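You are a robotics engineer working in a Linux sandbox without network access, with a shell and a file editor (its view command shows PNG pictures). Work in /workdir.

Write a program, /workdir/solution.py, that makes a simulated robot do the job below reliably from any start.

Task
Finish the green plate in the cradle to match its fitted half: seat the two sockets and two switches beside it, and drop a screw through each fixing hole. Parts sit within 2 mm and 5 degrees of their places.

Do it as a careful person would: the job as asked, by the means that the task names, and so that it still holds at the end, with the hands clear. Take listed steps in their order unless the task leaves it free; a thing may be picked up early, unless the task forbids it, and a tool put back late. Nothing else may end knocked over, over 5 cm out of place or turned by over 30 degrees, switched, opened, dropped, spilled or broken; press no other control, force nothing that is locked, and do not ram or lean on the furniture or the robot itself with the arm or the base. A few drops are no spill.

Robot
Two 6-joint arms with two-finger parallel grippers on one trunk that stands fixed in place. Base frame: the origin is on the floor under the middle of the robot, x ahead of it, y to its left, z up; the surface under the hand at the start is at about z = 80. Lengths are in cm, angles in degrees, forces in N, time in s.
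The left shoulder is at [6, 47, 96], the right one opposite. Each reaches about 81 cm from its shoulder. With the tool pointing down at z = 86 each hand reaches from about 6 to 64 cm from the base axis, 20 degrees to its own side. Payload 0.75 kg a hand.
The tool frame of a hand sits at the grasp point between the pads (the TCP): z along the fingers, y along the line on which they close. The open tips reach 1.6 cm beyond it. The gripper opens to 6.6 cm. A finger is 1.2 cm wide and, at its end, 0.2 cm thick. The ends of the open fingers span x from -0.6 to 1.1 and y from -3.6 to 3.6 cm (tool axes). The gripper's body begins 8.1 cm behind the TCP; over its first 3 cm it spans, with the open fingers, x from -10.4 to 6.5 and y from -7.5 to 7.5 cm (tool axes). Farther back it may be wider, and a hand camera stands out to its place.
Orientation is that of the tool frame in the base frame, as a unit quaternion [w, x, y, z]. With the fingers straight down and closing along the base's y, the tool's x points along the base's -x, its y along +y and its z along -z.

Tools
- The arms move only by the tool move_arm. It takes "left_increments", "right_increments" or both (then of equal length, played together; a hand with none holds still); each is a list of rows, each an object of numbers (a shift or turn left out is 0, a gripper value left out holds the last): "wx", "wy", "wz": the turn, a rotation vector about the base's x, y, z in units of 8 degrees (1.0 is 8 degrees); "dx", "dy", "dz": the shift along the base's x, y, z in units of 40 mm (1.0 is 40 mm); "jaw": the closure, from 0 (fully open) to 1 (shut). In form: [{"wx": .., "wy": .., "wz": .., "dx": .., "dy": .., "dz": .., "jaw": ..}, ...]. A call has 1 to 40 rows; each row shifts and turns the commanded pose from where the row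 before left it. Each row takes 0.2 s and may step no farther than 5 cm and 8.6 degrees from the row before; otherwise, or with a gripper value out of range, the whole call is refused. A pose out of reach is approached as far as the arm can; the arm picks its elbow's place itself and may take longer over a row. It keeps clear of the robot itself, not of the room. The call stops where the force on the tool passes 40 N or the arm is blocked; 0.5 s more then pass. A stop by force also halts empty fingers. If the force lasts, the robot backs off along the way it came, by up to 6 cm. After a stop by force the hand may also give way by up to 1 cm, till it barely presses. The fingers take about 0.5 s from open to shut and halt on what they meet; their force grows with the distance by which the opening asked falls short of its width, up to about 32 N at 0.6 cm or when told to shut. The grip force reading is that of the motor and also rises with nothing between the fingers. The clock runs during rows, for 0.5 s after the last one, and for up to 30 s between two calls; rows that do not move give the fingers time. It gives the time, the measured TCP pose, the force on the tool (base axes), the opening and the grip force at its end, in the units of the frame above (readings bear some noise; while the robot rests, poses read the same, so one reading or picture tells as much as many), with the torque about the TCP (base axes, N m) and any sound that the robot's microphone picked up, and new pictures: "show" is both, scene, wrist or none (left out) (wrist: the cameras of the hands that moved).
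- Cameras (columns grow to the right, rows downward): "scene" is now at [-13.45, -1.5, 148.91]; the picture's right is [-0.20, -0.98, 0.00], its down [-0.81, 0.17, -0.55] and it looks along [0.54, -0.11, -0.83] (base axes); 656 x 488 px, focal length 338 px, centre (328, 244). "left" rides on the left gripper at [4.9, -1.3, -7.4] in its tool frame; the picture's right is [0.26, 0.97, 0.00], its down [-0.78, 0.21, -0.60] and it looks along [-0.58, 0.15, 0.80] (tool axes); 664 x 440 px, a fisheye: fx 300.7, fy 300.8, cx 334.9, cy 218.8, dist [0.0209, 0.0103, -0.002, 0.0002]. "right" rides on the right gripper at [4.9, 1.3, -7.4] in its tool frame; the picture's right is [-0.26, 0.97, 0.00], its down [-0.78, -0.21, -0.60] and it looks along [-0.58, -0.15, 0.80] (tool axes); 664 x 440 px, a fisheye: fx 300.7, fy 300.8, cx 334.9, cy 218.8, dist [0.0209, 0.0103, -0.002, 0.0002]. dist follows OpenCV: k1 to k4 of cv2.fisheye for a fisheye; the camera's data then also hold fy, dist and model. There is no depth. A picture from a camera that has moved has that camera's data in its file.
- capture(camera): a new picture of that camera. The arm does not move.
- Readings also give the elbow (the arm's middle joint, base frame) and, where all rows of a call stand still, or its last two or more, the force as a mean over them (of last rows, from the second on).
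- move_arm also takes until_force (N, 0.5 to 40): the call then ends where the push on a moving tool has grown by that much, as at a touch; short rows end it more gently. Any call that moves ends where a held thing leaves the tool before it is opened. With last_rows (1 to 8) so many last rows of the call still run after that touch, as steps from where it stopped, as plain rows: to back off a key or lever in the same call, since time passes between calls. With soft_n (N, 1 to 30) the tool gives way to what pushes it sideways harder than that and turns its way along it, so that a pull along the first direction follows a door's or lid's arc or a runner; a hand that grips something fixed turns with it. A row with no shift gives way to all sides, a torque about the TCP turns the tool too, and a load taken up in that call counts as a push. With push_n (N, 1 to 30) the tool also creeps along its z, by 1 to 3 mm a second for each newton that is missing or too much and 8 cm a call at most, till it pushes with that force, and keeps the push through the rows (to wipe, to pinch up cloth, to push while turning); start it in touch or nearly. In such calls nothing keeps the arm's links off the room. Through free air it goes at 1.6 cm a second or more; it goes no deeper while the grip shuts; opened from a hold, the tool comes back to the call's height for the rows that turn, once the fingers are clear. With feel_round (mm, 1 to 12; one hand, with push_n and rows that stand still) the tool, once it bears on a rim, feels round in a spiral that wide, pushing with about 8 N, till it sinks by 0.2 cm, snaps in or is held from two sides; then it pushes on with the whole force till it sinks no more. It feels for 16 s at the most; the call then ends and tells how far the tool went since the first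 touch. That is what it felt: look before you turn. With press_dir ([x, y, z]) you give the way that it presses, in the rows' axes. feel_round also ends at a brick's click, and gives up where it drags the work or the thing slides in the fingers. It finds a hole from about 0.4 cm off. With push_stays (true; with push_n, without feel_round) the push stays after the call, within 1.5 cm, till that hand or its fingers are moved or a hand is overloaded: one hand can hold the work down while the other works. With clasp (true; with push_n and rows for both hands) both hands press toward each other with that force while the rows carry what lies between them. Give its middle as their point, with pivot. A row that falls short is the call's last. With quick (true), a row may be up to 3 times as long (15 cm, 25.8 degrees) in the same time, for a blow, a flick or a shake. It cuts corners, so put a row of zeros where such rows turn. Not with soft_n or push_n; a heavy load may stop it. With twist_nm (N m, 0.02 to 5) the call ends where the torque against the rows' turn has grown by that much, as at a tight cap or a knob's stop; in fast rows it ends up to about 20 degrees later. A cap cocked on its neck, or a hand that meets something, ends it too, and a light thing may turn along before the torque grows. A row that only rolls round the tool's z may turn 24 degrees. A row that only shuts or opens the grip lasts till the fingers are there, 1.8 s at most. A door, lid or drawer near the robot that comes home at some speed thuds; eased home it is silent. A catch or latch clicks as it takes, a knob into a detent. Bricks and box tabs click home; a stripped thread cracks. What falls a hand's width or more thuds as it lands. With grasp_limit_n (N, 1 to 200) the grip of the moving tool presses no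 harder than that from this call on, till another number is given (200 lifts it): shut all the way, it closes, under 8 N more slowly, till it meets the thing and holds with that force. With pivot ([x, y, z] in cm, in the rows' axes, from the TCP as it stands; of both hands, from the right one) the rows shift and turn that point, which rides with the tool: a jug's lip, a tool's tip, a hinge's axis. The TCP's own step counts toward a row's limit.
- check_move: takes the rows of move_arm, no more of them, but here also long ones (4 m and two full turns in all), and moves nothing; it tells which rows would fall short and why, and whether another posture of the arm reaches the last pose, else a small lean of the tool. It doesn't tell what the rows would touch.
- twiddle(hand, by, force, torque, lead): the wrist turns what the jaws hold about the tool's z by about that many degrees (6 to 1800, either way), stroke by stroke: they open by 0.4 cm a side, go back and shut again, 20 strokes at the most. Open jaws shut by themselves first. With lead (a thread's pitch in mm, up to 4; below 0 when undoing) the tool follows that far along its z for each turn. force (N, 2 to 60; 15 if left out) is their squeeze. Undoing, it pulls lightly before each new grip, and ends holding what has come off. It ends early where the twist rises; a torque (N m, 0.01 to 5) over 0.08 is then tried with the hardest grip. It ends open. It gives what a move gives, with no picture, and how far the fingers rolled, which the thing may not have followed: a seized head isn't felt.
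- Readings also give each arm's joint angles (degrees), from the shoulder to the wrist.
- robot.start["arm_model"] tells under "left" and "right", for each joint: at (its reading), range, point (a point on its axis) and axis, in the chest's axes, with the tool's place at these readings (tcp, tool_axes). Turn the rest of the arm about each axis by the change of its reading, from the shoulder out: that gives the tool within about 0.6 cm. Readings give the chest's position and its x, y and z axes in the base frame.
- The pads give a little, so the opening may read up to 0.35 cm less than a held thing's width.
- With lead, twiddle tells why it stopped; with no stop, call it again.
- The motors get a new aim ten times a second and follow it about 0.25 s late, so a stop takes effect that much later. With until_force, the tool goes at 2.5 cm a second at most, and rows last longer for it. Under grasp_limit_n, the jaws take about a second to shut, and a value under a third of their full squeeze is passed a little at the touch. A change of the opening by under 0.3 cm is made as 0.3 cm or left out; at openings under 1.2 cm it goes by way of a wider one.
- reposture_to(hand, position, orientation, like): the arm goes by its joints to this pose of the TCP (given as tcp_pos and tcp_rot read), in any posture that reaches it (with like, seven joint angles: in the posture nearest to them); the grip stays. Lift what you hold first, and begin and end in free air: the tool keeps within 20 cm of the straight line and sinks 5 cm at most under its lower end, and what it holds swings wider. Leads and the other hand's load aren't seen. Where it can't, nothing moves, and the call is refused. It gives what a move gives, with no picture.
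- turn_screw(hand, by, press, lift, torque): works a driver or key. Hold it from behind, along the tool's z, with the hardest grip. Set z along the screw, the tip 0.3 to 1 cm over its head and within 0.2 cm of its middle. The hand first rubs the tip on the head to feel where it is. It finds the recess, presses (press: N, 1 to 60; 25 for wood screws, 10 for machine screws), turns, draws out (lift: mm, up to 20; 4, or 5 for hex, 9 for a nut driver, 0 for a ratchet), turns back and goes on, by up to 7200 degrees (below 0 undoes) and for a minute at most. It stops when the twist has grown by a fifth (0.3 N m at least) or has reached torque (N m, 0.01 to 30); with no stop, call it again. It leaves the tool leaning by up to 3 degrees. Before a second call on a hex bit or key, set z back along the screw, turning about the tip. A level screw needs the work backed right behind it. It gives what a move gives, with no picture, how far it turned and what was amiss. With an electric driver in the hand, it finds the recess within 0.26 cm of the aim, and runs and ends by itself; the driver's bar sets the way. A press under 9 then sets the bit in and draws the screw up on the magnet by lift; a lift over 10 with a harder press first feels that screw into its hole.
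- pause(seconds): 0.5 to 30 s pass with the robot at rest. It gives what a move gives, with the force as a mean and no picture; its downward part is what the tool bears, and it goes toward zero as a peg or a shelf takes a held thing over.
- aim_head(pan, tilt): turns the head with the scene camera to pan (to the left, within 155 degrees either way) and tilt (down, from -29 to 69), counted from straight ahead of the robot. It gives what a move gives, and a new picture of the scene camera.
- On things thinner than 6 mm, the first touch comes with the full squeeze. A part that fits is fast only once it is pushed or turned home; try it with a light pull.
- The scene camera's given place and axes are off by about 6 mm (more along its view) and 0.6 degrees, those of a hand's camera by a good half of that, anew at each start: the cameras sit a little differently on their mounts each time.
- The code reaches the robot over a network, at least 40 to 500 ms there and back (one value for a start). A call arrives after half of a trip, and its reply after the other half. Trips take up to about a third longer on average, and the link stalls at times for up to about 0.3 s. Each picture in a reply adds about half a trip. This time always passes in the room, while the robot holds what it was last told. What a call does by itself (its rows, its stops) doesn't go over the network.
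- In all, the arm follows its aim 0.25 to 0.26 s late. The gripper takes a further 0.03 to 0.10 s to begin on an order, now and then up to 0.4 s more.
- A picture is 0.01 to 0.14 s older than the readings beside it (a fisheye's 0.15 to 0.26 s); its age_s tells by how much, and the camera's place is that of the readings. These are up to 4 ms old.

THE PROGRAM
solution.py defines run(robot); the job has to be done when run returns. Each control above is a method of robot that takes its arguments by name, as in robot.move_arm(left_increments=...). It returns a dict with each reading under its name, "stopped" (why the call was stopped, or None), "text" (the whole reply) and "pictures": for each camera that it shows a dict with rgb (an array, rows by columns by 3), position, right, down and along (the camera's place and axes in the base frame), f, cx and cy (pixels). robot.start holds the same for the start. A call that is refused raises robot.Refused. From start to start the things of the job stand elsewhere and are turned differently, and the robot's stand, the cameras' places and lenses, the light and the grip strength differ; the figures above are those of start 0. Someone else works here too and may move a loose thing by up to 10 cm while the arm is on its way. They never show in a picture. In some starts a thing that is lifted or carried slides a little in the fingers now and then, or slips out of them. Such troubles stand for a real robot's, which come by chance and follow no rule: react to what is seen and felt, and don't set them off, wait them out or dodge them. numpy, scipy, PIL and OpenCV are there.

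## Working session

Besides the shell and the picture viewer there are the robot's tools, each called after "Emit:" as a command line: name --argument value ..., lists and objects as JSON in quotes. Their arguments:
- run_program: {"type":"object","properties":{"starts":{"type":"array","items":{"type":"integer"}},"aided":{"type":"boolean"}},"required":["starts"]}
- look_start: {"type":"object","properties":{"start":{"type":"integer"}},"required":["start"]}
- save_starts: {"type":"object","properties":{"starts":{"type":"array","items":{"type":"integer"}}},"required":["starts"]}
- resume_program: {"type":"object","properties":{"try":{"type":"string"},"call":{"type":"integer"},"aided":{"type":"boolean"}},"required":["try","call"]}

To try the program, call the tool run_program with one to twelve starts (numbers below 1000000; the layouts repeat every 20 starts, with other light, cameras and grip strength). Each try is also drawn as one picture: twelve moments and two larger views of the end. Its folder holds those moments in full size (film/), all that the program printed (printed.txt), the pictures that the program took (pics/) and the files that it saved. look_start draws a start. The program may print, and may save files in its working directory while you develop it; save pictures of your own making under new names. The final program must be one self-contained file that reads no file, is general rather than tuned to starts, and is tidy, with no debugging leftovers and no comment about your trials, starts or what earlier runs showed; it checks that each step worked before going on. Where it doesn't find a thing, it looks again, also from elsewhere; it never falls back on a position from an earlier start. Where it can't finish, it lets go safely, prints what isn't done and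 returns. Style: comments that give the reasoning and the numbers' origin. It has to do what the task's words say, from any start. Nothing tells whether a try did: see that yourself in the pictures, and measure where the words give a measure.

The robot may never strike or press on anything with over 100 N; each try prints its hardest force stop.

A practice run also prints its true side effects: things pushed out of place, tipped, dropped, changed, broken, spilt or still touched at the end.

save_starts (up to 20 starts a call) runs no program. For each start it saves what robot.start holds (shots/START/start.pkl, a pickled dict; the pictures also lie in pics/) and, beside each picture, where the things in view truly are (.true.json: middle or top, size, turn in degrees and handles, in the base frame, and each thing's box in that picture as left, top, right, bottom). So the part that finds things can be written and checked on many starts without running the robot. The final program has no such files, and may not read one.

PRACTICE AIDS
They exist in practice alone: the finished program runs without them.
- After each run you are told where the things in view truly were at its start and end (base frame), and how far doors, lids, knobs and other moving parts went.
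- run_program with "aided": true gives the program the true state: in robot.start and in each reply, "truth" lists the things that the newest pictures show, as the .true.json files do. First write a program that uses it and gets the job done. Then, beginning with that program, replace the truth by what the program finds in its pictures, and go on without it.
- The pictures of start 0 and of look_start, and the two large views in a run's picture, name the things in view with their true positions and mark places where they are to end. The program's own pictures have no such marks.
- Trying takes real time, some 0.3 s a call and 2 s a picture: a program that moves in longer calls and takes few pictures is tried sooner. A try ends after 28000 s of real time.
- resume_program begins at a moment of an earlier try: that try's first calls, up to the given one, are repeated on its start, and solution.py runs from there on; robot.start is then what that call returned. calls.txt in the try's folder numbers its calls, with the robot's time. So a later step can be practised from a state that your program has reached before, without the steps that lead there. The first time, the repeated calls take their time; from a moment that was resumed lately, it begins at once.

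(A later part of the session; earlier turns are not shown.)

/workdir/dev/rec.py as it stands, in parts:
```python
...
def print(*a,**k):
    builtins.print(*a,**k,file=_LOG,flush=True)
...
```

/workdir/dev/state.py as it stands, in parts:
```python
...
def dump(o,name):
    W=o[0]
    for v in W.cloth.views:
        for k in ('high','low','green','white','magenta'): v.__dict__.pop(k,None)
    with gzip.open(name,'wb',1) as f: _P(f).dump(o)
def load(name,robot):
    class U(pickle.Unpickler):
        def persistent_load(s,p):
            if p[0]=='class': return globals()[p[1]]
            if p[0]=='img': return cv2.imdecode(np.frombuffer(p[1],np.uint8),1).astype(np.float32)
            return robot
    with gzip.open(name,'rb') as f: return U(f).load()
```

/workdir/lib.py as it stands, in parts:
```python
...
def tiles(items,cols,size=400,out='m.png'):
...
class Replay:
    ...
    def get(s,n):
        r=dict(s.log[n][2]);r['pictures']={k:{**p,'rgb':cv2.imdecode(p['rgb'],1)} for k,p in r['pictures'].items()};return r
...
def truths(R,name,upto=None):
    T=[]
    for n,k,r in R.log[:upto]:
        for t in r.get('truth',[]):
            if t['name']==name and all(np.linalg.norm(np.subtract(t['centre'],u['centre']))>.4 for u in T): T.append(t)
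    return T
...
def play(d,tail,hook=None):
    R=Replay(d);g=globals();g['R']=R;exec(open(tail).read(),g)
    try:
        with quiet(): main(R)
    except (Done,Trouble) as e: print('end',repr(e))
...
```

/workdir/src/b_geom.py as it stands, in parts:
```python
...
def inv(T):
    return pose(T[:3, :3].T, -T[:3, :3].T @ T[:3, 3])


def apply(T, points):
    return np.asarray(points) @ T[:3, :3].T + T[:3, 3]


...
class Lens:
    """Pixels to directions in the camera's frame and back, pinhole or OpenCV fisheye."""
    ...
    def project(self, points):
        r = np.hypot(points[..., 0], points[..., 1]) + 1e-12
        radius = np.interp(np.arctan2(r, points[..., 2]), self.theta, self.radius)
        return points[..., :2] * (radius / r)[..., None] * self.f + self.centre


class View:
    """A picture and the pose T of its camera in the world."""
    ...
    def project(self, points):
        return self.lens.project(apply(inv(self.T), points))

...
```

```bash
cd /workdir; grep -v "settle" runs/018_start20/log.txt | sed -n 12,75p | cut -c1-260; echo; grep -v settle runs/018_start23/log.txt | sed -n 12,90p | cut -c1-260
```

```text
screws [(0.77, 0, [36.0, -37.9, 82.5]), (0.77, 0, [27.3, -41.2, 81.7]), (0.74, 0, [35.9, -40.7, 82.5]), (0.73, 0, [36.0, -28.8, 81.7]), (0.72, 0, [29.9, -47.6, 81.7]), (0.7, 0, [36.1, -32.3, 82.5]), (0.69, 0, [23.6, -28.1, 81.6]), (0.68, 0, [21.9, -32.4, 81.8]
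===== 31 4 8
plate [(np.float32(0.76), array([ 36.686, -10.966]))]
found [('switch', 0.86, [37.4, 12.2]), ('socket', 0.87, [27.4, 9.2]), ('switch', 0.83, [51.4, 18.6]), ('socket', 0.8, [53.4, -0.6]), ('switch', 0.57, [67.8, -19.2])]
pick socket right True [[-0.0, 1.0, 0.0], [0.98, 0.0, -0.21], [-0.21, 0.0, -0.98]]
   look 35 right True 46 1.0 [ 0.03  0.01 -0.09]
   look 37 right True 50 1.0 [-0.06 -0.04  0.01]
  measure socket [27.45  9.56 82.06] -19.0 0.98 [175, 37, 232, 38, 175, 37, 232, 39]
   look 39 right True 49 0.92 [ 0.05 -0.    0.07]
  measure socket [27.44  9.55 82.08] -19.0 0.94 [169, 15, 219, 15, 222, 17, 172, 14]
  gripped 5.56 5.6
   look 44 right True 48 0.94 [-0.   -0.04 -0.05]
   look 47 right True 62 1.0 [ 0.1   0.05 -0.03]
   holes 0.4
  hold True [ 0.01 -0.   -0.03  0.   -0.03 -0.01] slide -0.01 rest 0.0
fit plate [ 0.005 -0.016  0.     0.     0.    -0.002] 0.93 257
  down [0.04 0.02 0.79] 0.36
  down [ 0.03 -0.01  0.45] 0.36
   look 55 right True 63 0.98 [-0.06 -0.06  0.  ]
  seated [-0.03 -0.08  0.02 -0.2  -0.3   0.14] 1.0 236
===== 55 3 8
plate [(np.float32(0.74), array([ 36.891, -11.183]))]
found [('switch', 0.87, [37.0, 12.4]), ('switch', 0.83, [51.2, 18.8]), ('socket', 0.8, [53.2, -0.4]), ('switch', 0.57, [67.6, -19.0])]
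pick socket left False [[-0.0, 1.0, 0.0], [0.81, 0.0, -0.59], [-0.59, 0.0, -0.81]]
   look 59 left True 44 0.98 [0.08 0.21 0.22]
   look 61 left True 47 0.96 [ 0.08 -0.16 -0.04]
   look 63 left True 88 0.98 [-0.06 -0.06 -0.03]
  measure socket [53.67 -0.66 82.05] -99.2 0.92 [158, 50, 218, 50, 158, 70, 218, 69]
   look 65 left True 77 0.96 [-0.04  0.06 -0.04]
  measure socket [53.68 -0.63 82.05] -99.3 0.9 [154, 35, 212, 33, 212, 29, 154, 41]
  gripped 5.54 5.6
   look 69 left True 63 0.95 [ 0.02 -0.03  0.08]
  stage [26.9 -6.  80. ] 0
   look 72 left True 51 0.91 [-0.01 -0.09 -0.04]
   holes 0.36
  hold True [ 0.02 -0.   -0.04 -0.01  0.01  0.01] slide -0.0 rest 0.1
===== 77 3 8
plate [(np.float32(0.74), array([ 36.891, -11.183]))]
found [('switch', 0.87, [37.0, 12.4]), ('socket', 0.87, [26.6, -5.8]), ('switch', 0.83, [51.2, 18.8]), ('switch', 0.57, [67.6, -19.0])]
pick socket right True [[0.0, -1.0, 0.0], [-1.0, -0.0, 0.0], [0.0, 0.0, -1.0]]
   look 81 right True 57 1.0 [ 0.12  0.01 -0.03]
  measure socket [26.69 -5.89 82.06] -123.0 0.83 [121, 19, 181, 15, 121, 19, 181, 16]
   look 83 right True 48 0.96 [0.01 0.03 0.01]
  measure socket [26.69 -5.88 82.07] -122.9 0.83 [121, 12, 182, 13, 182, 11, 121, 13]
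  gripped 5.56 5.6
   look 89 right True 38 0.81 [-0.05 -0.05  0.02]
Trying again: the right arm was stopped: stopped in row 5 (right hand): the held thing left the tool; the commanded pose is now the measured one.
===== 96 3 8
plate [(np.float32(0.75), array([ 36.891, -11.183]))]
found [('switch', 0.87, [37.0, 12.4]), ('socket', 0.88, [26.2, -5.6]), ('switch', 0.83, [51.2, 18.8]), ('switch', 0.57, [67.6, -19.0])]
pick socket right True [[0.0, -1.0, 0.0], [-1.0, -0.0, 0.0], [0.0, 0.0, -1.0]]
   look 100 right True 53 0.98 [-0.03 -0.05 -0.04]
  measure socket [26.35 -5.63 82.06] -120.1 0.83 [121, 8, 181, 16, 121, 33, 181, 38]
   look 102 right True 51 0.91 [0.04 0.06 0.02]
  measure socket [26.35 -5.63 82.07] -120.2 0.83 [121, 14, 180, 13, 180, 15, 121, 14]
  gripped 5.56 5.6
   look 107 right True 41 0.77 [-0.03 -0.08  0.  ]
Trying again: the right arm was stopped: stopped in row 17 (right hand): the held thing left the tool; the commanded pose is now the measured one.
===== 114 3 8
plate [(np.float32(0.72), array([ 36.891, -11.183]))]
found [('switch', 0.87, [37.0, 12.4]), ('switch', 0.83, [51.2, 18.8]), ('socket', 0.76, [31.0, -11.2]), ('switch', 0.58, [67.6, -19.0])]
Trying again: no arm can take the socket.
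===== 120 3 8
plate [(np.float32(0.72), array([ 36.891, -11.183]))]

screws [(0.72, 0, [46.2, -49.9, 82.5]), (0.71, 0, [33.1, -52.5, 81.7]), (0.71, 0, [38.9, -52.5, 81.7]), (0.71, 0, [38.1, -56.8, 81.7]), (0.67, 0, [48.2, -46.9, 81.8]), (0.58, 0, [56.4, -54.4, 81.7]), (0.52, 0, [50.8, -48.4, 81.8]), (0.52, 0, [50.7, -55.3, 81.7
===== 31 4 8
plate [(np.float32(0.68), array([ 46.893, -25.563]))]
found [('socket', 0.88, [45.5, -1.6]), ('switch', 0.85, [37.5, 5.8]), ('switch', 0.82, [45.3, 9.8]), ('socket', 0.83, [63.9, -10.2]), ('switch', 0.6, [74.1, -34.8])]
pick socket right True [[0.0, 1.0, -0.0], [0.98, -0.0, -0.21], [-0.21, 0.0, -0.98]]
   look 35 right True 35 1.0 [-0.03  0.02 -0.02]
   look 37 right True 61 1.0 [0.04 0.03 0.12]
   look 39 right True 96 0.98 [ 0.01 -0.04 -0.18]
  measure socket [46.08 -1.37 82.06] -9.9 0.99 [175, 36, 234, 38, 107, 62, 88, 61]
   look 41 right True 94 0.97 [-0.   -0.03  0.02]
  measure socket [46.06 -1.38 82.08] -9.9 0.93 [171, 34, 218, 36, 220, 17, 173, 13]
  gripped 5.56 5.6
   look 49 right True 81 0.98 [ 0.   -0.02 -0.  ]
   look 52 right True 62 0.97 [-0.04  0.02 -0.04]
   holes 0.36
  hold True [-0.01 -0.   -0.    0.01 -0.05  0.  ] slide -0.01 rest 0.0
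fit plate [-0.004 -0.002 -0.     0.     0.    -0.001] 0.9 243
  down [0.04 0.06 0.68] 0.19
  down [-0.07 -0.01  0.36] 0.19
   look 64 right True 77 0.99 [ 0.02 -0.01  0.02]
  seated [-0.08 -0.06  0.01 -0.18 -0.17  0.06] 0.98 231
===== 64 3 8
plate [(np.float32(0.67), array([ 46.889, -25.765]))]
found [('switch', 0.85, [37.5, 6.0]), ('switch', 0.83, [45.3, 10.0]), ('socket', 0.83, [63.9, -10.0]), ('switch', 0.61, [74.1, -34.6])]
pick switch right True [[0.0, 1.0, -0.0], [0.91, -0.0, -0.41], [-0.41, 0.0, -0.91]]
   look 68 right True 80 0.98 [-0.01  0.05  0.05]
   look 70 right True 89 0.94 [-0.1  -0.08 -0.11]
  measure switch [38.08  5.95 82.06] 119.5 0.85 [122, 51]
   look 72 right True 91 0.94 [-0.01 -0.08 -0.  ]
  measure switch [38.09  5.95 82.06] 118.7 0.63 [88, 91]
  gripped 5.56 5.6
   look 77 right True 63 0.82 [0.01 0.07 0.01]
   look 80 right True 51 0.98 [0.03 0.02 0.  ]
   holes 0.34
  hold True [ 0.01  0.    0.    0.01  0.01 -0.01] slide 0.01 rest 0.0
fit plate [-0.036 -0.021 -0.     0.     0.    -0.   ] 0.92 318
  down [-0.01  0.07  0.61] 0.25
  down [-0.02  0.07  0.27] 0.25
   look 89 right True 59 0.98 [-0.01 -0.01 -0.01]
  seated [-0.03 -0.09  0.    1.36 -0.05  0.07] 0.97 139
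===== 89 2 8
plate [(np.float32(0.67), array([ 46.852, -25.786]))]
found [('switch', 0.83, [45.5, 10.0]), ('socket', 0.83, [63.9, -10.0]), ('switch', 0.61, [74.1, -34.6])]
pick socket right False [[-0.81, -0.0, 0.59], [-0.0, 1.0, -0.0], [-0.59, 0.0, -0.81]]
   look 93 right True 93 0.99 [ 0.   -0.02 -0.05]
   look 95 right True 76 0.94 [0.02 0.03 0.06]
  measure socket [ 64.68 -10.33  82.05] 35.1 0.81 [189, 48, 141, 46, 21, 71, 66, 71]
   look 97 right True 62 0.84 [-0.06 -0.02 -0.02]
  measure socket [ 64.71 -10.32  82.05] 35.1 0.75 [175, 30, 142, 20, 175, 24, 141, 19]
  gripped 4.36 4.5
   look 104 right True 47 0.76 [0.   0.   0.02]
  stage [35.5 -6.8 80. ] 30
   look 107 right True 32 0.86 [-0.04  0.02  0.01]
   holes -0.08
Trying again: the socket has slipped.
  stage [35.5 -6.8 80. ] 0
   look 112 right True 31 0.91 [-0.01 -0.05 -0.  ]
   holes -0.04
plate []
screw socket -2.33 2.3 []
screw socket -2.33 -2.3 []
screw switch -5.85 2.3 []
screw switch -5.85 -2.3 []
screw switch -8.11 2.3 []
screw switch -8.11 -2.3 []
screw socket -11.63 2.3 []
screw socket -11.63 -2.3 []
cpu 30
```

View /workdir/runs/018_start20/film.png

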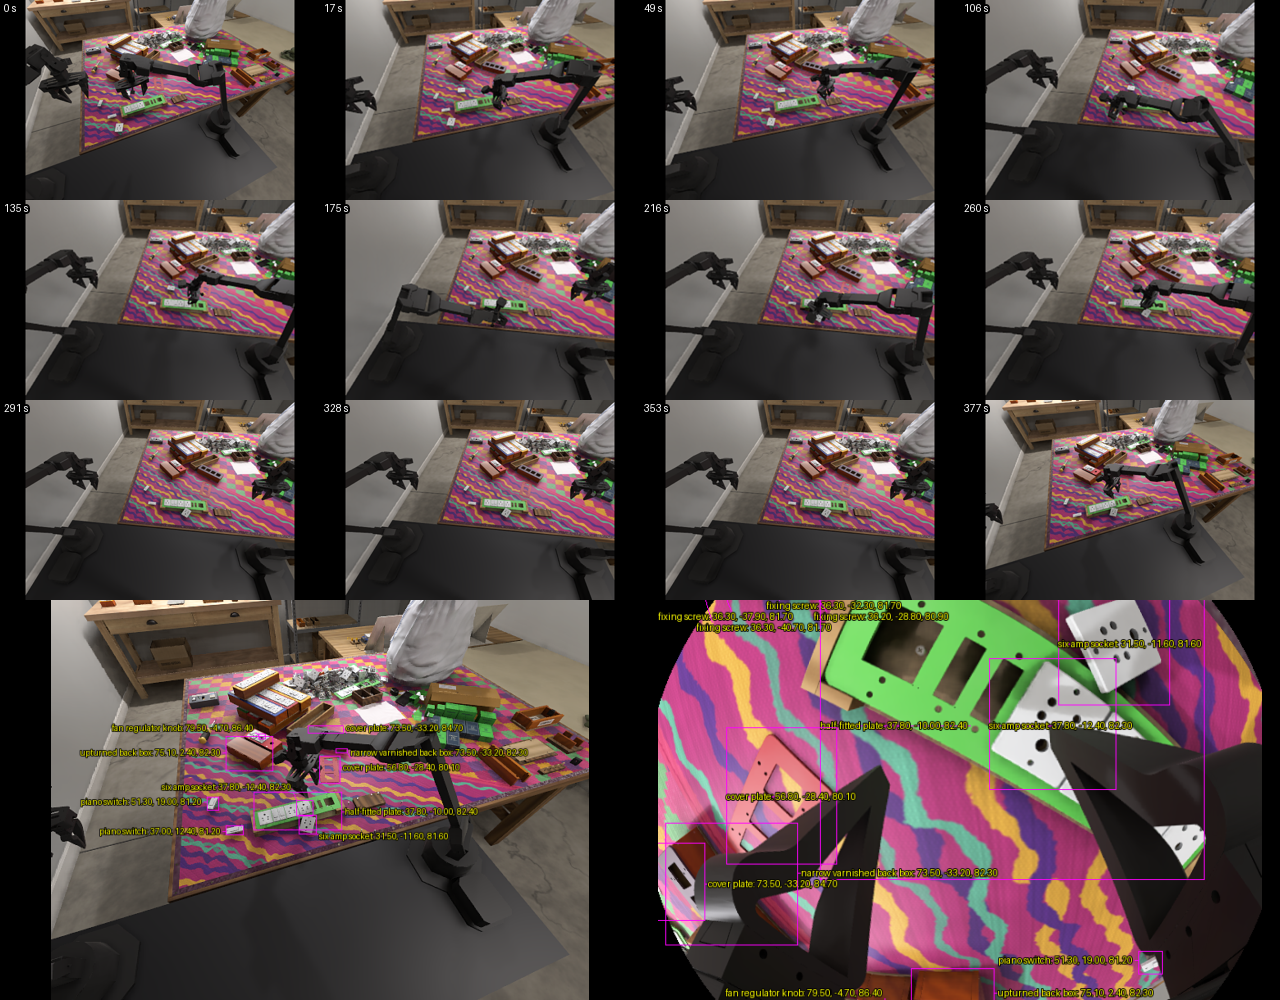

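```bash
cd /workdir && cat > t.py <<'E'
exec(open('lib.py').read())
R=Replay('018_start20')
for n in list(range(84,96))+list(range(103,114)):
    name,kw,r=R.log[n]
    rows=kw.get('right_increments',[])
    print(n,name,len(rows),r.get('time_s'),r.get('right_tcp_pos'),r.get('right_opening'),r.get('right_grip_force'),r.get('stopped'),[(t['centre'],t['tilt']) for t in r.get('truth',[]) if 'socket' in t['name'] and t['centre'][0]<35])
print(R.log[91][2]['text'][:1500])
print(R.log[109][2]['text'][:500])
for n in (91,109):
  print(np.cumsum([[4*x['dx'],4*x['dy'],4*x['dz'],8*x['wz']] for x in R.log[n][1]['right_increments']],0).round(1).tolist())
E
python3 t.py
```

```text
84 move_arm 7 206.4 [26.0, -5.83, 84.59] 6.56 0.0 None [([26.5, -6.1, 81.0], 0)]
85 move_arm 8 208.5 [26.03, -5.76, 83.34] 6.56 0.1 None [([26.5, -6.1, 81.0], 0)]
86 move_arm 4 209.9 [26.03, -5.76, 83.34] 6.56 0.1 None [([26.5, -6.1, 81.0], 0)]
87 move_arm 8 212.1 [26.02, -5.75, 83.29] 6.56 0.1 None [([26.5, -6.1, 81.0], 0)]
88 move_arm 3 213.5 [26.04, -5.72, 83.3] 5.56 32.8 None [([26.5, -6.1, 81.1], 0)]
89 capture 0 None None None None None [([26.5, -6.1, 81.1], 0)]
90 move_arm 8 215.9 [26.09, -5.62, 84.25] 5.56 33.2 None [([26.6, -6.0, 82.0], 0)]
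91 move_arm 40 217.9 [26.72, -6.39, 88.06] 0.0 25.8 stopped in row 5 (right hand): the held thing left the tool; the commanded pose is now the measured one [([26.2, -5.8, 81.0], 0)]
92 move_arm 0 219.0 [26.7, -6.38, 88.06] 0.0 26.0 None [([26.2, -5.8, 81.0], 0)]
93 move_arm 0 220.2 [26.7, -6.38, 88.06] 0.0 24.8 None [([26.2, -5.8, 81.0], 0)]
94 move_arm 3 221.4 [27.03, -5.66, 87.85] 0.0 26.0 None [([26.2, -5.8, 81.0], 0)]
95 move_arm 3 222.8 [27.02, -5.68, 87.84] 1.19 0.0 None [([26.2, -5.8, 81.0], 0)]
103 move_arm 7 246.2 [25.75, -5.56, 84.49] 6.59 0.0 None [([26.2, -5.8, 81.0], 0)]
104 move_arm 8 248.4 [25.64, -5.6, 83.12] 6.59 0.1 None [([26.2, -5.8, 81.0], 0)]
105 move_arm 6 250.2 [25.69, -5.54, 83.21] 6.59 0.0 None [([26.2, -5.8, 81.0], 0)]
106 move_arm 3 251.6 [25.71, -5.5, 83.21] 5.56 32.8 None [([26.2, -5.9, 81.1], 0)]
107 capture 0 None None None None None [([26.2, -5.9, 81.1], 0)]
108 move_arm 8 254.1 [25.79, -5.45, 84.15] 5.56 33.1 None [([26.3, -5.8, 82.0], 0)]
109 move_arm 40 258.7 [31.82, -11.17, 88.13] 0.0 26.1 stopped in row 17 (right hand): the held thing left the tool; the commanded pose is now the measured one [([31.5, -11.6, 81.6], 19)]
110 move_arm 0 259.9 [31.82, -11.18, 88.13] 0.0 25.7 None [([31.5, -11.6, 81.6], 19)]
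111 move_arm 0 261.0 [31.82, -11.18, 88.13] 0.0 26.0 None [([31.5, -11.6, 81.6], 19)]
112 move_arm 3 262.2 [31.85, -11.28, 88.13] 0.0 26.1 None [([31.5, -11.6, 81.6], 19)]
113 move_arm 3 263.8 [31.84, -11.36, 88.12] 1.19 0.0 None [([31.5, -11.6, 81.6], 19)]
time_s: 217.9
left_tcp_pos: [31.24, 46.98, 100.45]
left_tcp_rot: [0.007, -0.013, 1.0, 0.012]
left_force: [2.3, -1.3, 1.6]
left_wrist_torque: [0.05, 0.13, 0.02]
left_opening: 6.59
left_grip_force: 0.0
left_joint angles: [1.2, -19.5, 0.0, 120.8, -1.4, 78.1, 2.9]
left_elbow: [1.6, 47.1, 126.31]
right_tcp_pos: [26.72, -6.39, 88.06]
right_tcp_rot: [-0.006, 0.927, -0.374, -0.008]
right_force: [-3.4, -7.1, 0.1]
right_wrist_torque: [0.09, -0.06, -0.12]
right_opening: 0.0
right_grip_force: 25.8
right_joint angles: [62.6, 25.2, 0.0, 89.5, 1.0, 64.7, -74.0]
right_elbow: [14.39, -30.91, 120.61]
right joints allow a turn about the tool's z of: [250.0, -100.0]
chest position: [-0.01, 0.0, 96.01]
chest axes: [[1.0, 0.0, 0.0], [0.0, 1.0, 0.0], [0.0, 0.0, 1.0]]
head pan, tilt: [5.5, 52.2]
stopped in row 5 (right hand): the held thing left the tool; the commanded pose is now the measured one
time_s: 258.7
left_tcp_pos: [31.25, 47.0, 100.45]
left_tcp_rot: [0.007, -0.015, 1.0, 0.012]
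left_force: [2.0, 1.5, -0.4]
left_wrist_torque: [-0.02, 0.12, -0.09]
left_opening: 6.59
left_grip_force: 0.0
left_joint angles: [1.2, -19.5, 0.0, 120.7, -1.5, 78.1, 3.2]
left_elbow: [1.6, 47.1, 126.31]
right_tcp_pos: [31.82, -11.17, 88.13]
right_tcp_rot: [0.008, -0.463, 0.886, -0.004]
right_force: [1.4, 1.4, 0.1]
right_wrist_torque: [-0.04, 0.13, -0.01]
right_opening: 0.0
right_grip_force: 26.1
right_join
[[0.4, 0.1, 1.2, -0.2], [0.4, 0.1, 2.2, -0.2], [0.3, -0.0, 4.2, -0.2], [0.5, -0.8, 4.1, -6.6], [1.2, -0.9, 4.2, -13.4], [1.6, -1.3, 4.2, -20.3], [2.1, -1.7, 4.2, -27.1], [2.5, -2.1, 4.2, -34.0], [2.9, -2.6, 4.1, -40.9], [3.4, -3.0, 4.1, -47.7], [3.8, -3.4, 4.1, -54.6], [4.2, -3.9, 4.1, -61.4], [4.6, -4.3, 4.1, -68.3], [5.0, -4.8, 4.1, -75.1], [5.4, -5.2, 4.1, -82.0], [5.8, -5.7, 4.1, -88.8], [6.2, -6.2, 4.1, -95.7], [6.5, -6.6, 4.1, -102.5], [6.9, -7.1, 4.1, -109.4], [7.2, -7.6, 4.1, -116.3], [7.6, -8.1, 4.0, -123.1], [7.9, -8.6, 4.0, -130.0], [8.2, -9.1, 4.0, -136.8], [8.5, -9.6, 4.0, -143.7], [8.8, -10.1, 4.0, -150.5], [9.1, -10.6, 4.0, -157.4], [9.4, -11.1, 4.0, -164.2], [9.7, -11.6, 3.9, -171.1], [10.0, -12.1, 3.9, -177.9], [10.2, -12.6, 3.9, -184.8], [10.5, -13.1, 3.9, -191.6], [10.7, -13.6, 3.9, -198.5], [11.0, -14.1, 3.9, -205.4], [11.2, -14.6, 3.8, -212.2], [11.4, -15.2, 3.8, -219.1], [11.6, -15.7, 3.8, -225.9], [11.8, -16.1, 3.8, -231.1], [11.9, -16.3, 3.8, -234.2], [11.9, -16.4, 3.8, -236.1], [12.0, -16.5, 3.8, -237.2]]
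[[0.5, 0.1, 1.2, -0.1], [0.5, 0.0, 2.2, -0.1], [0.4, -0.0, 4.2, -0.0], [0.6, -0.8, 4.3, -6.1], [1.2, -0.9, 4.3, -13.0], [1.7, -1.3, 4.3, -19.9], [2.1, -1.7, 4.3, -26.8], [2.6, -2.1, 4.3, -33.6], [3.0, -2.5, 4.3, -40.5], [3.4, -3.0, 4.3, -47.4], [3.8, -3.4, 4.3, -54.3], [4.3, -3.8, 4.3, -61.1], [4.7, -4.3, 4.3, -68.0], [5.1, -4.7, 4.3, -74.9], [5.5, -5.2, 4.2, -81.7], [5.8, -5.6, 4.2, -88.6], [6.2, -6.1, 4.2, -95.5], [6.6, -6.6, 4.2, -102.4], [6.9, -7.0, 4.2, -109.2], [7.3, -7.5, 4.2, -116.1], [7.6, -8.0, 4.2, -123.0], [8.0, -8.4, 4.2, -129.8], [8.3, -8.9, 4.2, -136.7], [8.6, -9.4, 4.2, -143.6], [8.9, -9.9, 4.2, -150.4], [9.2, -10.4, 4.2, -157.3], [9.5, -10.9, 4.1, -164.2], [9.8, -11.4, 4.1, -171.1], [10.1, -11.9, 4.1, -177.9], [10.3, -12.4, 4.1, -184.8], [10.6, -12.9, 4.1, -191.7], [10.9, -13.4, 4.1, -198.5], [11.1, -13.9, 4.1, -205.4], [11.3, -14.4, 4.0, -212.3], [11.6, -14.9, 4.0, -219.2], [11.8, -15.4, 4.0, -226.0], [12.0, -15.9, 4.0, -232.7], [12.1, -16.2, 4.0, -236.6], [12.2, -16.4, 4.0, -239.0], [12.2, -16.5, 4.0, -240.4]]
```

```bash
cd /workdir && for s in 21 22; do echo "#### $s"; grep -v "settle\|  look" runs/018_start$s/log.txt | awk '/===== [0-9]+ 0 8/{f=1} f' | cut -c1-200 | head -150; done
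```

```text
#### 21
===== 184 0 8
grasp [ 36.32 -43.23  82.5 ] False cost 78 1.6 axis [0.34 0.   0.94] room 0.12
  seen [(0.68, array([0.04, 0.  , 0.  ]), 0)]
  gripped 0.43 [ 0.43  0.03 -0.54]
  held 200 [ 0.48  0.   -0.52] slant 14.4 lean 0.0 score 275 tip moved [-0.13  0.    0.08]
  hole [ 0.05 -0.03  0.  ] 0.9
  peck 207 [ 0.24  0.17 -0.04]
    on [ 0.29  0.23 -0.07]
  peck 212 [ 0.12  0.16 -0.09]
    on [ 0.09  0.17 -0.28]
    on [ 0.14  0.11 -0.44]
    on [ 0.08  0.13 -0.62]
    on [ 0.12  0.11 -0.82]
===== 220 0 7
grasp [ 36.37 -40.43  82.5 ] False cost 78 1.6 axis [0.34 0.   0.94] room 0.12
  seen [(0.81, array([0.04, 0.  , 0.  ]), 0)]
  gripped 0.46 [ 0.38  0.   -0.57]
  held 236 [ 0.42  0.   -0.55] slant 15.1 lean 0.0 score 278 tip moved [-0.1   0.    0.07]
  hole [0.06 0.02 0.  ] 0.69
  peck 242 [ 0.08  0.13 -0.13]
    on [-0.04  0.02 -0.39]
    on [ 0.03  0.09 -0.6 ]
    on [-0.03  0.   -0.75]
===== 249 0 6
grasp [ 36.4  -37.63  82.5 ] False cost 78 1.6 axis [0.34 0.   0.94] room 0.12
  seen [(0.71, array([0.04, 0.02, 0.  ]), 0)]
  gripped 0.46 [ 0.18 -0.03 -0.6 ]
  held 260 [ 0.27 -0.   -0.55] slant 12.8 lean -1.5 score 269 tip moved [-0.11 -0.04  0.11]
  hole [ 0.   -0.05  0.  ] 0.88
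  peck 267 [ 0.25  0.06 -0.1 ]
    on [ 0.14  0.04 -0.28]
    on [ 0.09  0.16 -0.52]
    on [ 0.09  0.14 -0.72]
    on [ 0.07  0.11 -0.82]
===== 275 0 5
Trying again: the fingers have no room at a screw.
===== 280 0 5
grasp [ 29.15 -42.25  81.65] False cost 2 1.6 axis [0.34 0.   0.94] room 1.78
  seen [(0.77, array([ 0.1 , -0.06,  0.  ]), 0)]
  gripped 0.43 [ 0.22 -0.   -0.53]
  held 290 [ 0.27 -0.   -0.51] slant 18.3 lean 0.0 score 272 tip moved [-0.01  0.    0.04]
  hole [-0.03  0.03  0.  ] 0.74
  peck 297 [ 0.08  0.13 -0.07]
    on [ 0.   -0.08 -0.48]
    on [ 0.05  0.05 -0.72]
    on [ 0.03 -0.01 -0.82]
===== 304 0 4
grasp [ 29.36 -36.7   81.65] False cost 2 1.6 axis [0.34 0.   0.94] room 1.91
  seen [(0.62, array([0.1 , 0.02, 0.  ]), 0)]
  gripped 0.46 [ 0.12 -0.04 -0.46]
  held 317 [-0.01  0.   -0.53] slant 28.1 lean -2.0 score 290 tip moved [ 0.08 -0.06 -0.17]
  hole [-0.07 -0.04 -0.  ] 0.72
  peck 321 [0.17 0.06 0.01]
  peck 325 [ 0.    0.   -0.17]
    on [ 0.09  0.22 -0.28]
    on [ 0.05  0.04 -0.61]
    on [ 0.14  0.08 -0.84]
===== 332 0 3
grasp [ 23.65 -46.11  81.55] False cost 45 1.6 axis [-0.17  0.    0.98] room 5.84
  seen [(0.75, array([ 0.02, -0.02,  0.  ]), 0)]
  gripped 0.43 [ 0.08  0.12 -0.46]
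  straighten from -10 first -19.983132071329 at [-2.6  0.   0.6]
  held 349 [-0.23  0.   -0.63] slant 13.0 lean 0.0 score 177 tip moved [-0.51  0.   -0.11]
  hole [ 0.1  -0.08  0.  ] 0.77
  peck 355 [0.17 0.18 0.  ]
  peck 359 [-0.05 -0.01 -0.21]
    on [-0.    0.04 -0.43]
    on [ 0.01  0.1  -0.57]
    on [-0.02  0.1  -0.81]
===== 366 0 2
grasp [ 39.14 -45.39  80.28] True cost 51 1.6 axis [-1.   -0.    0.09] room 0.65
  seen [(0.46, array([0.09, 0.06, 0.  ]), 0)]
  gripped 0.46 [0.35 0.2  0.06]
Trying again: there is no free side of the block to turn the screw against.
===== 386 0 2
screws [(0.66, 0, [32.0, -38.8, 81.6]), (0.4, 1, [45.0, -44.4, 80.3])]
Trying again: the fingers have no room at a screw.
===== 418 0 2
grasp [ 44.97 -44.38  80.28] True cost 20 1.6 axis [ 1.   -0.    0.09] room 5.5
  seen [(0.71, array([-0.03,  0.  ,  0.  ]), 0)]
  gripped 0.46 [-0.02 -0.04 -0.2 ]
  straighten from 85 first -50.0 at [-0.  -5.7  0.7]
  held 438 [ 0.07 -0.   -0.15] slant 13.0 lean -3.5 score 252 tip moved [-0.11 -0.1   0.1 ]
  hole [-0.01 -0.07 -0.  ] 0.86
  peck 444 [ 0.    0.05 -0.15]
    on [ 0.08  0.12 -0.42]
    on [ 0.13  0.14 -0.62]
    on [ 0.05  0.06 -0.9 ]
===== 451 0 1
screws [(0.64, 0, [32.0, -38.8, 81.6])]
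Trying again: the fingers have no room at a screw.
===== 483 0 1
screws [(0.67, 0, [31.9, -38.8, 81.7])]
Trying again: the fingers have no room at a screw.
===== 515 0 1
screws [(0.68, 0, [31.9, -38.8, 81.8])]
Trying again: the fingers have no room at a screw.
===== 547 0 1
screws [(0.67, 0, [32.0, -38.8, 81.6])]
Trying again: the fingers have no room at a screw.
===== 579 0 1
screws [(0.67, 0, [32.0, -38.8, 81.7]), (0.41, 0, [63.0, -34.6, 81.8])]
Trying again: the fingers have no room at a screw.
===== 611 0 1
grasp [ 63.04 -34.61  81.75] False cost 0 1.6 axis [0.34 0.   0.94] room 7.18
  seen [(0.0, array([0.1 , 0.08, 0.  ]), 0)]
Trying again: a screw is not where it was seen.
===== 618 0 1
screws [(0.7, 0, [31.9, -38.8, 81.7])]
Trying again: the fingers have no room at a screw.
===== 650 0 1
screws [(0.65, 0, [32.0, -38.8, 81.6])]
Trying again: the fingers have no room at a screw.
===== 682 0 1
screws [(0.68, 0, [31.9, -38.8, 81.7]), (0.44, 0, [63.2, -34.7, 81.6])]
Trying again: the fingers have no room at a screw.
===== 714 0 1
grasp [ 63.16 -34.72  81.6 ] False cost 0 1.6 axis [0.34 0.   0.94] room 7.03
  seen [(0.0, array([0.1, 0.1, 0. ]), 0)]
Trying again: a screw is not where it was seen.
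plate [(np.float32(0.72), array([ 38.165, -15.103]))]
screw socket -2.33 2.3 [np.float64(-0.25)]
screw socket -2.33 -2.3 [np.float64(-0.25)]
screw switch -5.85 2.3 [np.float64(-0.25)]
screw switch -5.85 -2.3 [np.float64(-0.25)]
screw switch -8.11 2.3 [np.float64(-0.25)]
screw switch -8.11 -2.3 [np.float64(-0.25)]
screw socket -11.63 2.3 [np.float64(-0.25)]
screw socket -11.63 -2.3 []
cpu 124
#### 22
===== 171 0 8
grasp [ 35.95 -48.21  82.5 ] False cost 79 1.6 axis [0.34 0.   0.94] room 0.12
  seen [(0.83, array([0.02, 0.  , 0.  ]), 0)]
  gripped 0.44 [ 0.4   0.04 -0.55]
  held 183 [ 0.4   0.   -0.55] slant 15.4 lean 3.5 score 267 tip moved [-0.14  0.1   0.04]
  hole [ 0.04 -0.03 -0.  ] 0.97
  peck 190 [0.05 0.06 0.01]
  peck 196 [ 0.03  0.07 -0.01]
  held 201 [ 0.4   0.   -0.55] slant 15.4 lean 3.5 score 258 tip moved [0. 0. 0.]
  hole [ 0.04 -0.03 -0.  ] 0.96
  peck 207 [-0.05  0.06 -0.29]
    on [ 0.03  0.13 -0.47]
    on [-0.02  0.12 -0.75]
    on [-0.03  0.11 -0.91]
===== 214 0 7
grasp [ 35.98 -45.41  82.5 ] False cost 79 1.6 axis [0.34 0.   0.94] room 0.12
  seen [(0.75, array([0.04, 0.  , 0.  ]), 0)]
  gripped 0.42 [ 0.27  0.06 -0.53]
  held 229 [ 0.27  0.   -0.53] slant 15.9 lean 3.5 score 276 tip moved [-0.11  0.1   0.03]
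  hole [-0.05 -0.01  0.  ] 0.98
  peck 234 [-0.11  0.03 -0.07]
    on [ 0.07  0.03 -0.31]
    on [ 0.09  0.02 -0.43]
    on [ 0.08  0.01 -0.54]
    on [ 0.13  0.09 -0.65]
    on [ 0.06  0.04 -0.84]
===== 243 0 6
grasp [ 34.59 -38.91  81.7 ] False cost 4 1.6 axis [0.34 0.   0.94] room 0.72
  seen [(0.75, array([-0.02,  0.02,  0.  ]), 0)]
  gripped 0.44 [ 0.14 -0.02 -0.46]
  held 254 [ 0.1   0.   -0.48] slant 15.1 lean -1.5 score 286 tip moved [-0.19 -0.04  0.02]
  hole [-0.05 -0.02  0.  ] 0.98
  peck 258 [ 0.03  0.06 -0.16]
    on [ 0.05  0.05 -0.44]
    on [ 0.09  0.1  -0.59]
    on [ 0.11  0.07 -0.87]
===== 265 0 5
grasp [ 39.28 -56.03  81.7 ] False cost 1 1.6 axis [0.34 0.   0.94] room 2.8
  seen [(0.85, array([ 0.02, -0.02,  0.  ]), 0)]
  gripped 0.42 [ 0.19  0.12 -0.53]
  held 278 [ 0.19  0.   -0.53] slant 16.3 lean 5.0 score 258 tip moved [-0.11  0.15  0.03]
  hole [-0.05 -0.04  0.  ] 0.99
  peck 284 [-0.01  0.07 -0.17]
    on [ 0.02  0.09 -0.36]
    on [ 0.08  0.08 -0.69]
    on [ 0.04  0.12 -0.99]
===== 291 0 4
grasp [ 29.02 -43.31  81.65] False cost 2 1.6 axis [0.34 0.   0.94] room 1.59
  seen [(0.81, array([ 0.06, -0.02,  0.  ]), 0)]
  gripped 0.42 [ 0.29  0.06 -0.57]
  held 307 [-0.02  0.   -0.72] slant 28.5 lean 5.0 score 305 tip moved [-0.1   0.15 -0.26]
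  hole [ 0.01 -0.02  0.  ] 0.97
  peck 311 [-0.07 -0.06 -0.27]
    on [ 0.01  0.03 -0.54]
    on [ 0.04  0.09 -0.69]
    on [ 0.07  0.14 -0.71]
  peck 317 [-0.11  0.05 -0.22]
    on [-0.02 -0.01 -0.48]
    on [ 0.01  0.04 -0.63]
    on [ 0.05  0.1  -0.68]
  held 325 [-0.33  0.   -0.89] slant 92.5 lean 8.4 score 435 tip moved [ 0.56  0.1  -1.73]
  straighten from 93 first -50.0 at [ 0.  -6.1  0.5]
  held 334 [-0.55  0.   -1.01] slant 66.0 lean 5.0 score 207 tip moved [ 0.75  0.15 -1.03]
Trying again: there is no free side of the block to turn the screw against.
===== 342 0 4
grasp [ 23.54 -37.13  81.65] False cost 5 1.6 axis [0.34 0.   0.94] room 6.56
  seen [(0.83, array([ 0.  , -0.04,  0.  ]), 0)]
  gripped 0.42 [ 0.09  0.08 -0.52]
  held 353 [ 0.18  0.   -0.47] slant 13.1 lean 3.5 score 262 tip moved [-0.11  0.1   0.1 ]
  hole [ 0.04 -0.03  0.  ] 0.97
  peck 357 [ 0.19  0.11 -0.1 ]
    on [ 0.    0.01 -0.43]
    on [ 0.01  0.02 -0.77]
===== 363 0 3
grasp [ 21.52 -49.39  81.45] False cost 55 1.6 axis [-0.34  0.    0.94] room 3.51
  seen [(0.19, array([-0.3, -0.4,  0. ]), 0)]
Trying again: a screw is not where it was seen.
===== 370 0 3
grasp [ 39.42 -48.27  80.28] True cost 32 1.6 axis [-1.   -0.    0.09] room 1.38
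  seen [(0.65, array([-0.03,  0.  ,  0.  ]), 0)]
  gripped 0.44 [ 0.3   0.04 -0.23]
  straighten from -84 first 42.0 at [0.  5.5 0.5]
  held 392 [ 0.25  0.   -0.24] slant -60.0 lean -2.0 score 232 tip moved [-2.1  -0.06 -0.77]
  straighten from -60 first 30.000000000000007 at [0.  5.5 0.5]
  held 403 [ 0.34  0.   -0.2 ] slant 10.0 lean 0.0 score 229 tip moved [-0.2   0.    0.12]
  hole [-0.05 -0.    0.  ] 0.99
  peck 409 [ 0.05  0.05 -0.19]
    on [ 0.11  0.05 -0.34]
    on [ 0.11  0.1  -0.59]
    on [ 0.11  0.1  -0.88]
===== 416 0 2
grasp [ 42.11 -43.63  80.28] True cost 20 1.6 axis [ 1.   -0.    0.09] room 3.18
  seen [(0.68, array([-0.02,  0.04,  0.  ]), 3)]
  gripped 0.44 [ 0.21  0.1  -0.24]
  straighten from 85 first -50.0 at [ 0.  -5.9  0.8]
  held 432 [-0.1   0.   -0.39] slant 39.0 lean 0.0 score 234 tip moved [ 0.17  0.   -0.43]
  straighten from 39 first -20.0 at [ 0.  -5.6  0.6]
  held 441 [ 0.21  0.   -0.23] slant 16.0 lean 0.0 score 250 tip moved [0.2 0.  0.2]
  hole [-0.03  0.05 -0.  ] 0.98
  peck 446 [ 0.01  0.   -0.2 ]
    on [ 0.12  0.07 -0.35]
    on [ 0.03 -0.09 -0.71]
    on [ 0.04 -0.06 -0.92]
===== 453 0 1
screws [(0.65, 1, [30.4, -59.0, 80.3]), (0.36, 0, [64.8, -69.3, 81.7])]
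grasp [ 30.45 -59.05  80.28] True cost 20 1.6 axis [ 1.   -0.    0.09] room 4.79
  seen [(0.69, array([ 0.06, -0.03,  0.  ]), 0)]
  gripped 0.44 [ 0.29  0.07 -0.21]
  straighten from 86 first -50.0 at [ 0.  -5.9  0.9]
  held 497 [ 0.29  0.   -0.21] slant -60.0 lean -3.5 score 255 tip moved [-2.05 -0.1  -0.75]
  straighten from -60 first 30.000000000000007 at [0.  5.4 0.5]
  held 507 [ 0.29  0.   -0.21] slant -60.0 lean -3.5 score 156 tip moved [-2.05 -0.1  -0.75]
  straighten from -60 first 30.000000000000007 at [0.  5.4 0.5]
  held 517 [ 0.33  0.   -0.19] slant -60.0 lean -5.0 score 162 tip moved [-2.   -0.15 -0.73]
  straighten from -60 first 30.000000000000007 at [0.  5.4 0.5]
  held 527 [ 0.38  0.   -0.17] slant -60.0 lean -5.0 score 165 tip moved [-2.   -0.15 -0.73]
  straighten from -60 first 30.000000000000007 at [0.  5.3 0.4]
  held 537 [ 0.38  0.   -0.17] slant -60.0 lean -5.0 score 164 tip moved [-2.05 -0.15 -0.75]
Trying again: a screw does not go into its hole.
===== 545 0 1
grasp [ 64.78 -69.26  81.7 ] False cost 0 1.6 axis [0.34 0.   0.94] room 7.13
  seen []
Trying again: a screw is not where it was seen.
===== 552 0 1
screws [(0.6, 1, [31.0, -57.6, 80.3])]
grasp [ 30.95 -57.64  80.28] True cost 20 1.6 axis [ 1.   -0.    0.09] room 3.22
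  seen [(0.63, array([0.06, 0.  , 0.  ]), 0)]
  gripped 0.44 [ 0.03 -0.1  -0.25]
  straighten from 85 first -50.0 at [ 0.  -5.8  0.7]
  held 597 [ 0.17  0.   -0.18] slant 16.0 lean 0.0 score 233 tip moved [0.02 0.   0.1 ]
  hole [-0.04 -0.01  0.  ] 0.99
  peck 602 [ 0.02 -0.08 -0.11]
    on [ 0.16  0.04 -0.14]
  peck 606 [ 0.09 -0.03 -0.17]
    on [ 0.17  0.07 -0.21]
  held 612 [ 0.17  0.   -0.18] slant -1.0 lean -5.0 score 168 tip moved [-0.5  -0.15  0.06]
  straighten from -1 first -20.0 at [0.  5.4 0.7]
  held 621 [ 0.17  0.   -0.18] slant -60.0 lean -2.0 score 251 tip moved [-2.05 -0.06 -0.75]
  straighten from -60 first 30.000000000000007 at [0.  5.5 0.6]
  held 631 [ 0.17  0.   -0.18] slant -60.0 lean -5.0 score 209 tip moved [-2.05 -0.15 -0.75]
  straighten from -60 first 30.000000000000007 at [0.  5.5 0.6]
  held 641 [ 0.17  0.   -0.18] slant -60.0 lean -3.5 score 210 tip moved [-2.05 -0.1  -0.75]
Trying again: a screw does not go into its hole.
===== 649 0 1
screws [(0.67, 1, [30.9, -59.1, 80.3])]
grasp [ 30.93 -59.06  80.28] True cost 20 1.6 axis [ 1.   -0.    0.09] room 4.63
  seen [(0.71, array([ 0.02, -0.07,  0.  ]), 3)]
  gripped 0.44 [ 0.06  0.06 -0.22]
  straighten from 85 first -50.0 at [ 0.  -5.8  0.7]
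  held 696 [ 0.24  0.   -0.13] slant 16.0 lean 0.0 score 245 tip moved [0.07 0.   0.13]
```

```bash
cd /workdir && cat > held.py <<'E'
exec(open('lib.py').read())
d=sys.argv[1]
_f=fit_held_screw
OUT=[]
def fit_held_screw(views,mount,screw,*a,**k):
    r=_f(views,mount,screw,*a,**k)
    tr=[t for t in R.truth if t['name']=='fixing screw' and t['centre'][2]>83.3]
    OUT.append(dict(n=R.n,d=d,rgb=[np.uint8(v.rgb) for v in views],T=[v.T for v in views],opening=views[0].opening,mount=mount,before=(screw.head,screw.axis),after=(r.head,r.axis),truth=tr,pic={k:v for k,v in R.start['pictures']['right'].items() if k!='rgb'},plate=J.place.plate,ptruth=truths(R,'half-fitted plate',40)[0]))
    return r
play(d,'dev/t_full.py')
pickle.dump(OUT,open(f'st/held_{d}.pkl','wb'));print(len(OUT))
E
(python3 held.py 018_start21 2>&1 | tail -1) & (python3 held.py 018_start22 2>&1 | tail -1); wait
cat > hv.py <<'E'
exec(open('lib.py').read())
def load_held(pat='*'):
    out=[]
    for f in sorted(glob.glob(f'st/held_{pat}.pkl')):
        H=pickle.load(open(f,'rb'))
        if not H: continue
        lens=Lens({**H[0]['pic'],'rgb':H[0]['rgb'][0]})
        for h in H: h['lens']=lens;out.append(h)
    return out
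def views_of(h):
    V=[]
    for im,T in zip(h['rgb'],h['T']):
        v=View({**h['pic'],'rgb':im},h['lens']);v.T=T;v.opening=h['opening'];V.append(v)
    return V
def proj(h,p): return h['lens'].project(apply(inv(h['mount']),p))
E
cat > t.py <<'E'
exec(open('hv.py').read())
H=load_held('018_start22')
it=[]
for h in H:
  if h['n'] in (183,254,307,325,334,392,403,432,497,507,612,621):
    c=proj(h,np.array([0.4,0,0.3]))
    hd,ax=h['after']
    it+=[(h['rgb'][0],c,55,f"{h['n']}"),(h['rgb'][1],c,55,'',proj(h,np.array([hd,hd+1.7*ax])))]
    print(h['n'],h['truth'])
tiles(it,6,300)
E
python3 t.py
```

```text
24
7
183 [{'name': 'fixing screw', 'centre': [36.9, -22.5, 85.6], 'size': [0.6, 0.6, 1.8], 'yaw': -18.0, 'tilt': 4, 'foot_top_z': [84.7, 86.5]}]
254 [{'name': 'fixing screw', 'centre': [37.1, -22.3, 85.7], 'size': [0.6, 0.6, 1.8], 'yaw': 38.0, 'tilt': 1, 'foot_top_z': [84.8, 86.6]}]
307 [{'name': 'fixing screw', 'centre': [36.9, -31.3, 85.8], 'size': [0.6, 0.6, 1.8], 'yaw': 98.0, 'tilt': 5, 'foot_top_z': [84.9, 86.7]}]
325 [{'name': 'fixing screw', 'centre': [36.5, -31.7, 85.1], 'size': [0.6, 0.6, 1.8], 'yaw': 99.0, 'tilt': 8, 'foot_top_z': [84.2, 86.0]}]
334 [{'name': 'fixing screw', 'centre': [36.6, -31.7, 85.1], 'size': [0.6, 0.6, 1.8], 'yaw': 100.0, 'tilt': 6, 'foot_top_z': [84.1, 86.0]}]
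392 [{'name': 'fixing screw', 'centre': [37.5, -31.2, 86.0], 'size': [0.6, 0.6, 1.8], 'yaw': -85.0, 'tilt': 64, 'foot_top_z': [85.3, 86.8]}]
403 [{'name': 'fixing screw', 'centre': [36.9, -31.6, 85.4], 'size': [0.6, 0.6, 1.8], 'yaw': -108.0, 'tilt': 8, 'foot_top_z': [84.5, 86.4]}]
432 [{'name': 'fixing screw', 'centre': [36.8, -31.7, 85.7], 'size': [0.6, 0.6, 1.8], 'yaw': 131.0, 'tilt': 6, 'foot_top_z': [84.8, 86.6]}]
497 [{'name': 'fixing screw', 'centre': [36.7, -31.6, 85.9], 'size': [0.6, 0.6, 1.8], 'yaw': 42.0, 'tilt': 15, 'foot_top_z': [84.9, 86.8]}]
507 [{'name': 'fixing screw', 'centre': [36.8, -31.6, 85.6], 'size': [0.6, 0.6, 1.8], 'yaw': 42.0, 'tilt': 14, 'foot_top_z': [84.7, 86.6]}]
612 [{'name': 'fixing screw', 'centre': [36.6, -31.8, 85.8], 'size': [0.6, 0.6, 1.8], 'yaw': 74.0, 'tilt': 24, 'foot_top_z': [84.8, 86.8]}]
621 [{'name': 'fixing screw', 'centre': [36.8, -31.7, 85.8], 'size': [0.6, 0.6, 1.8], 'yaw': 73.0, 'tilt': 19, 'foot_top_z': [84.8, 86.7]}]
```

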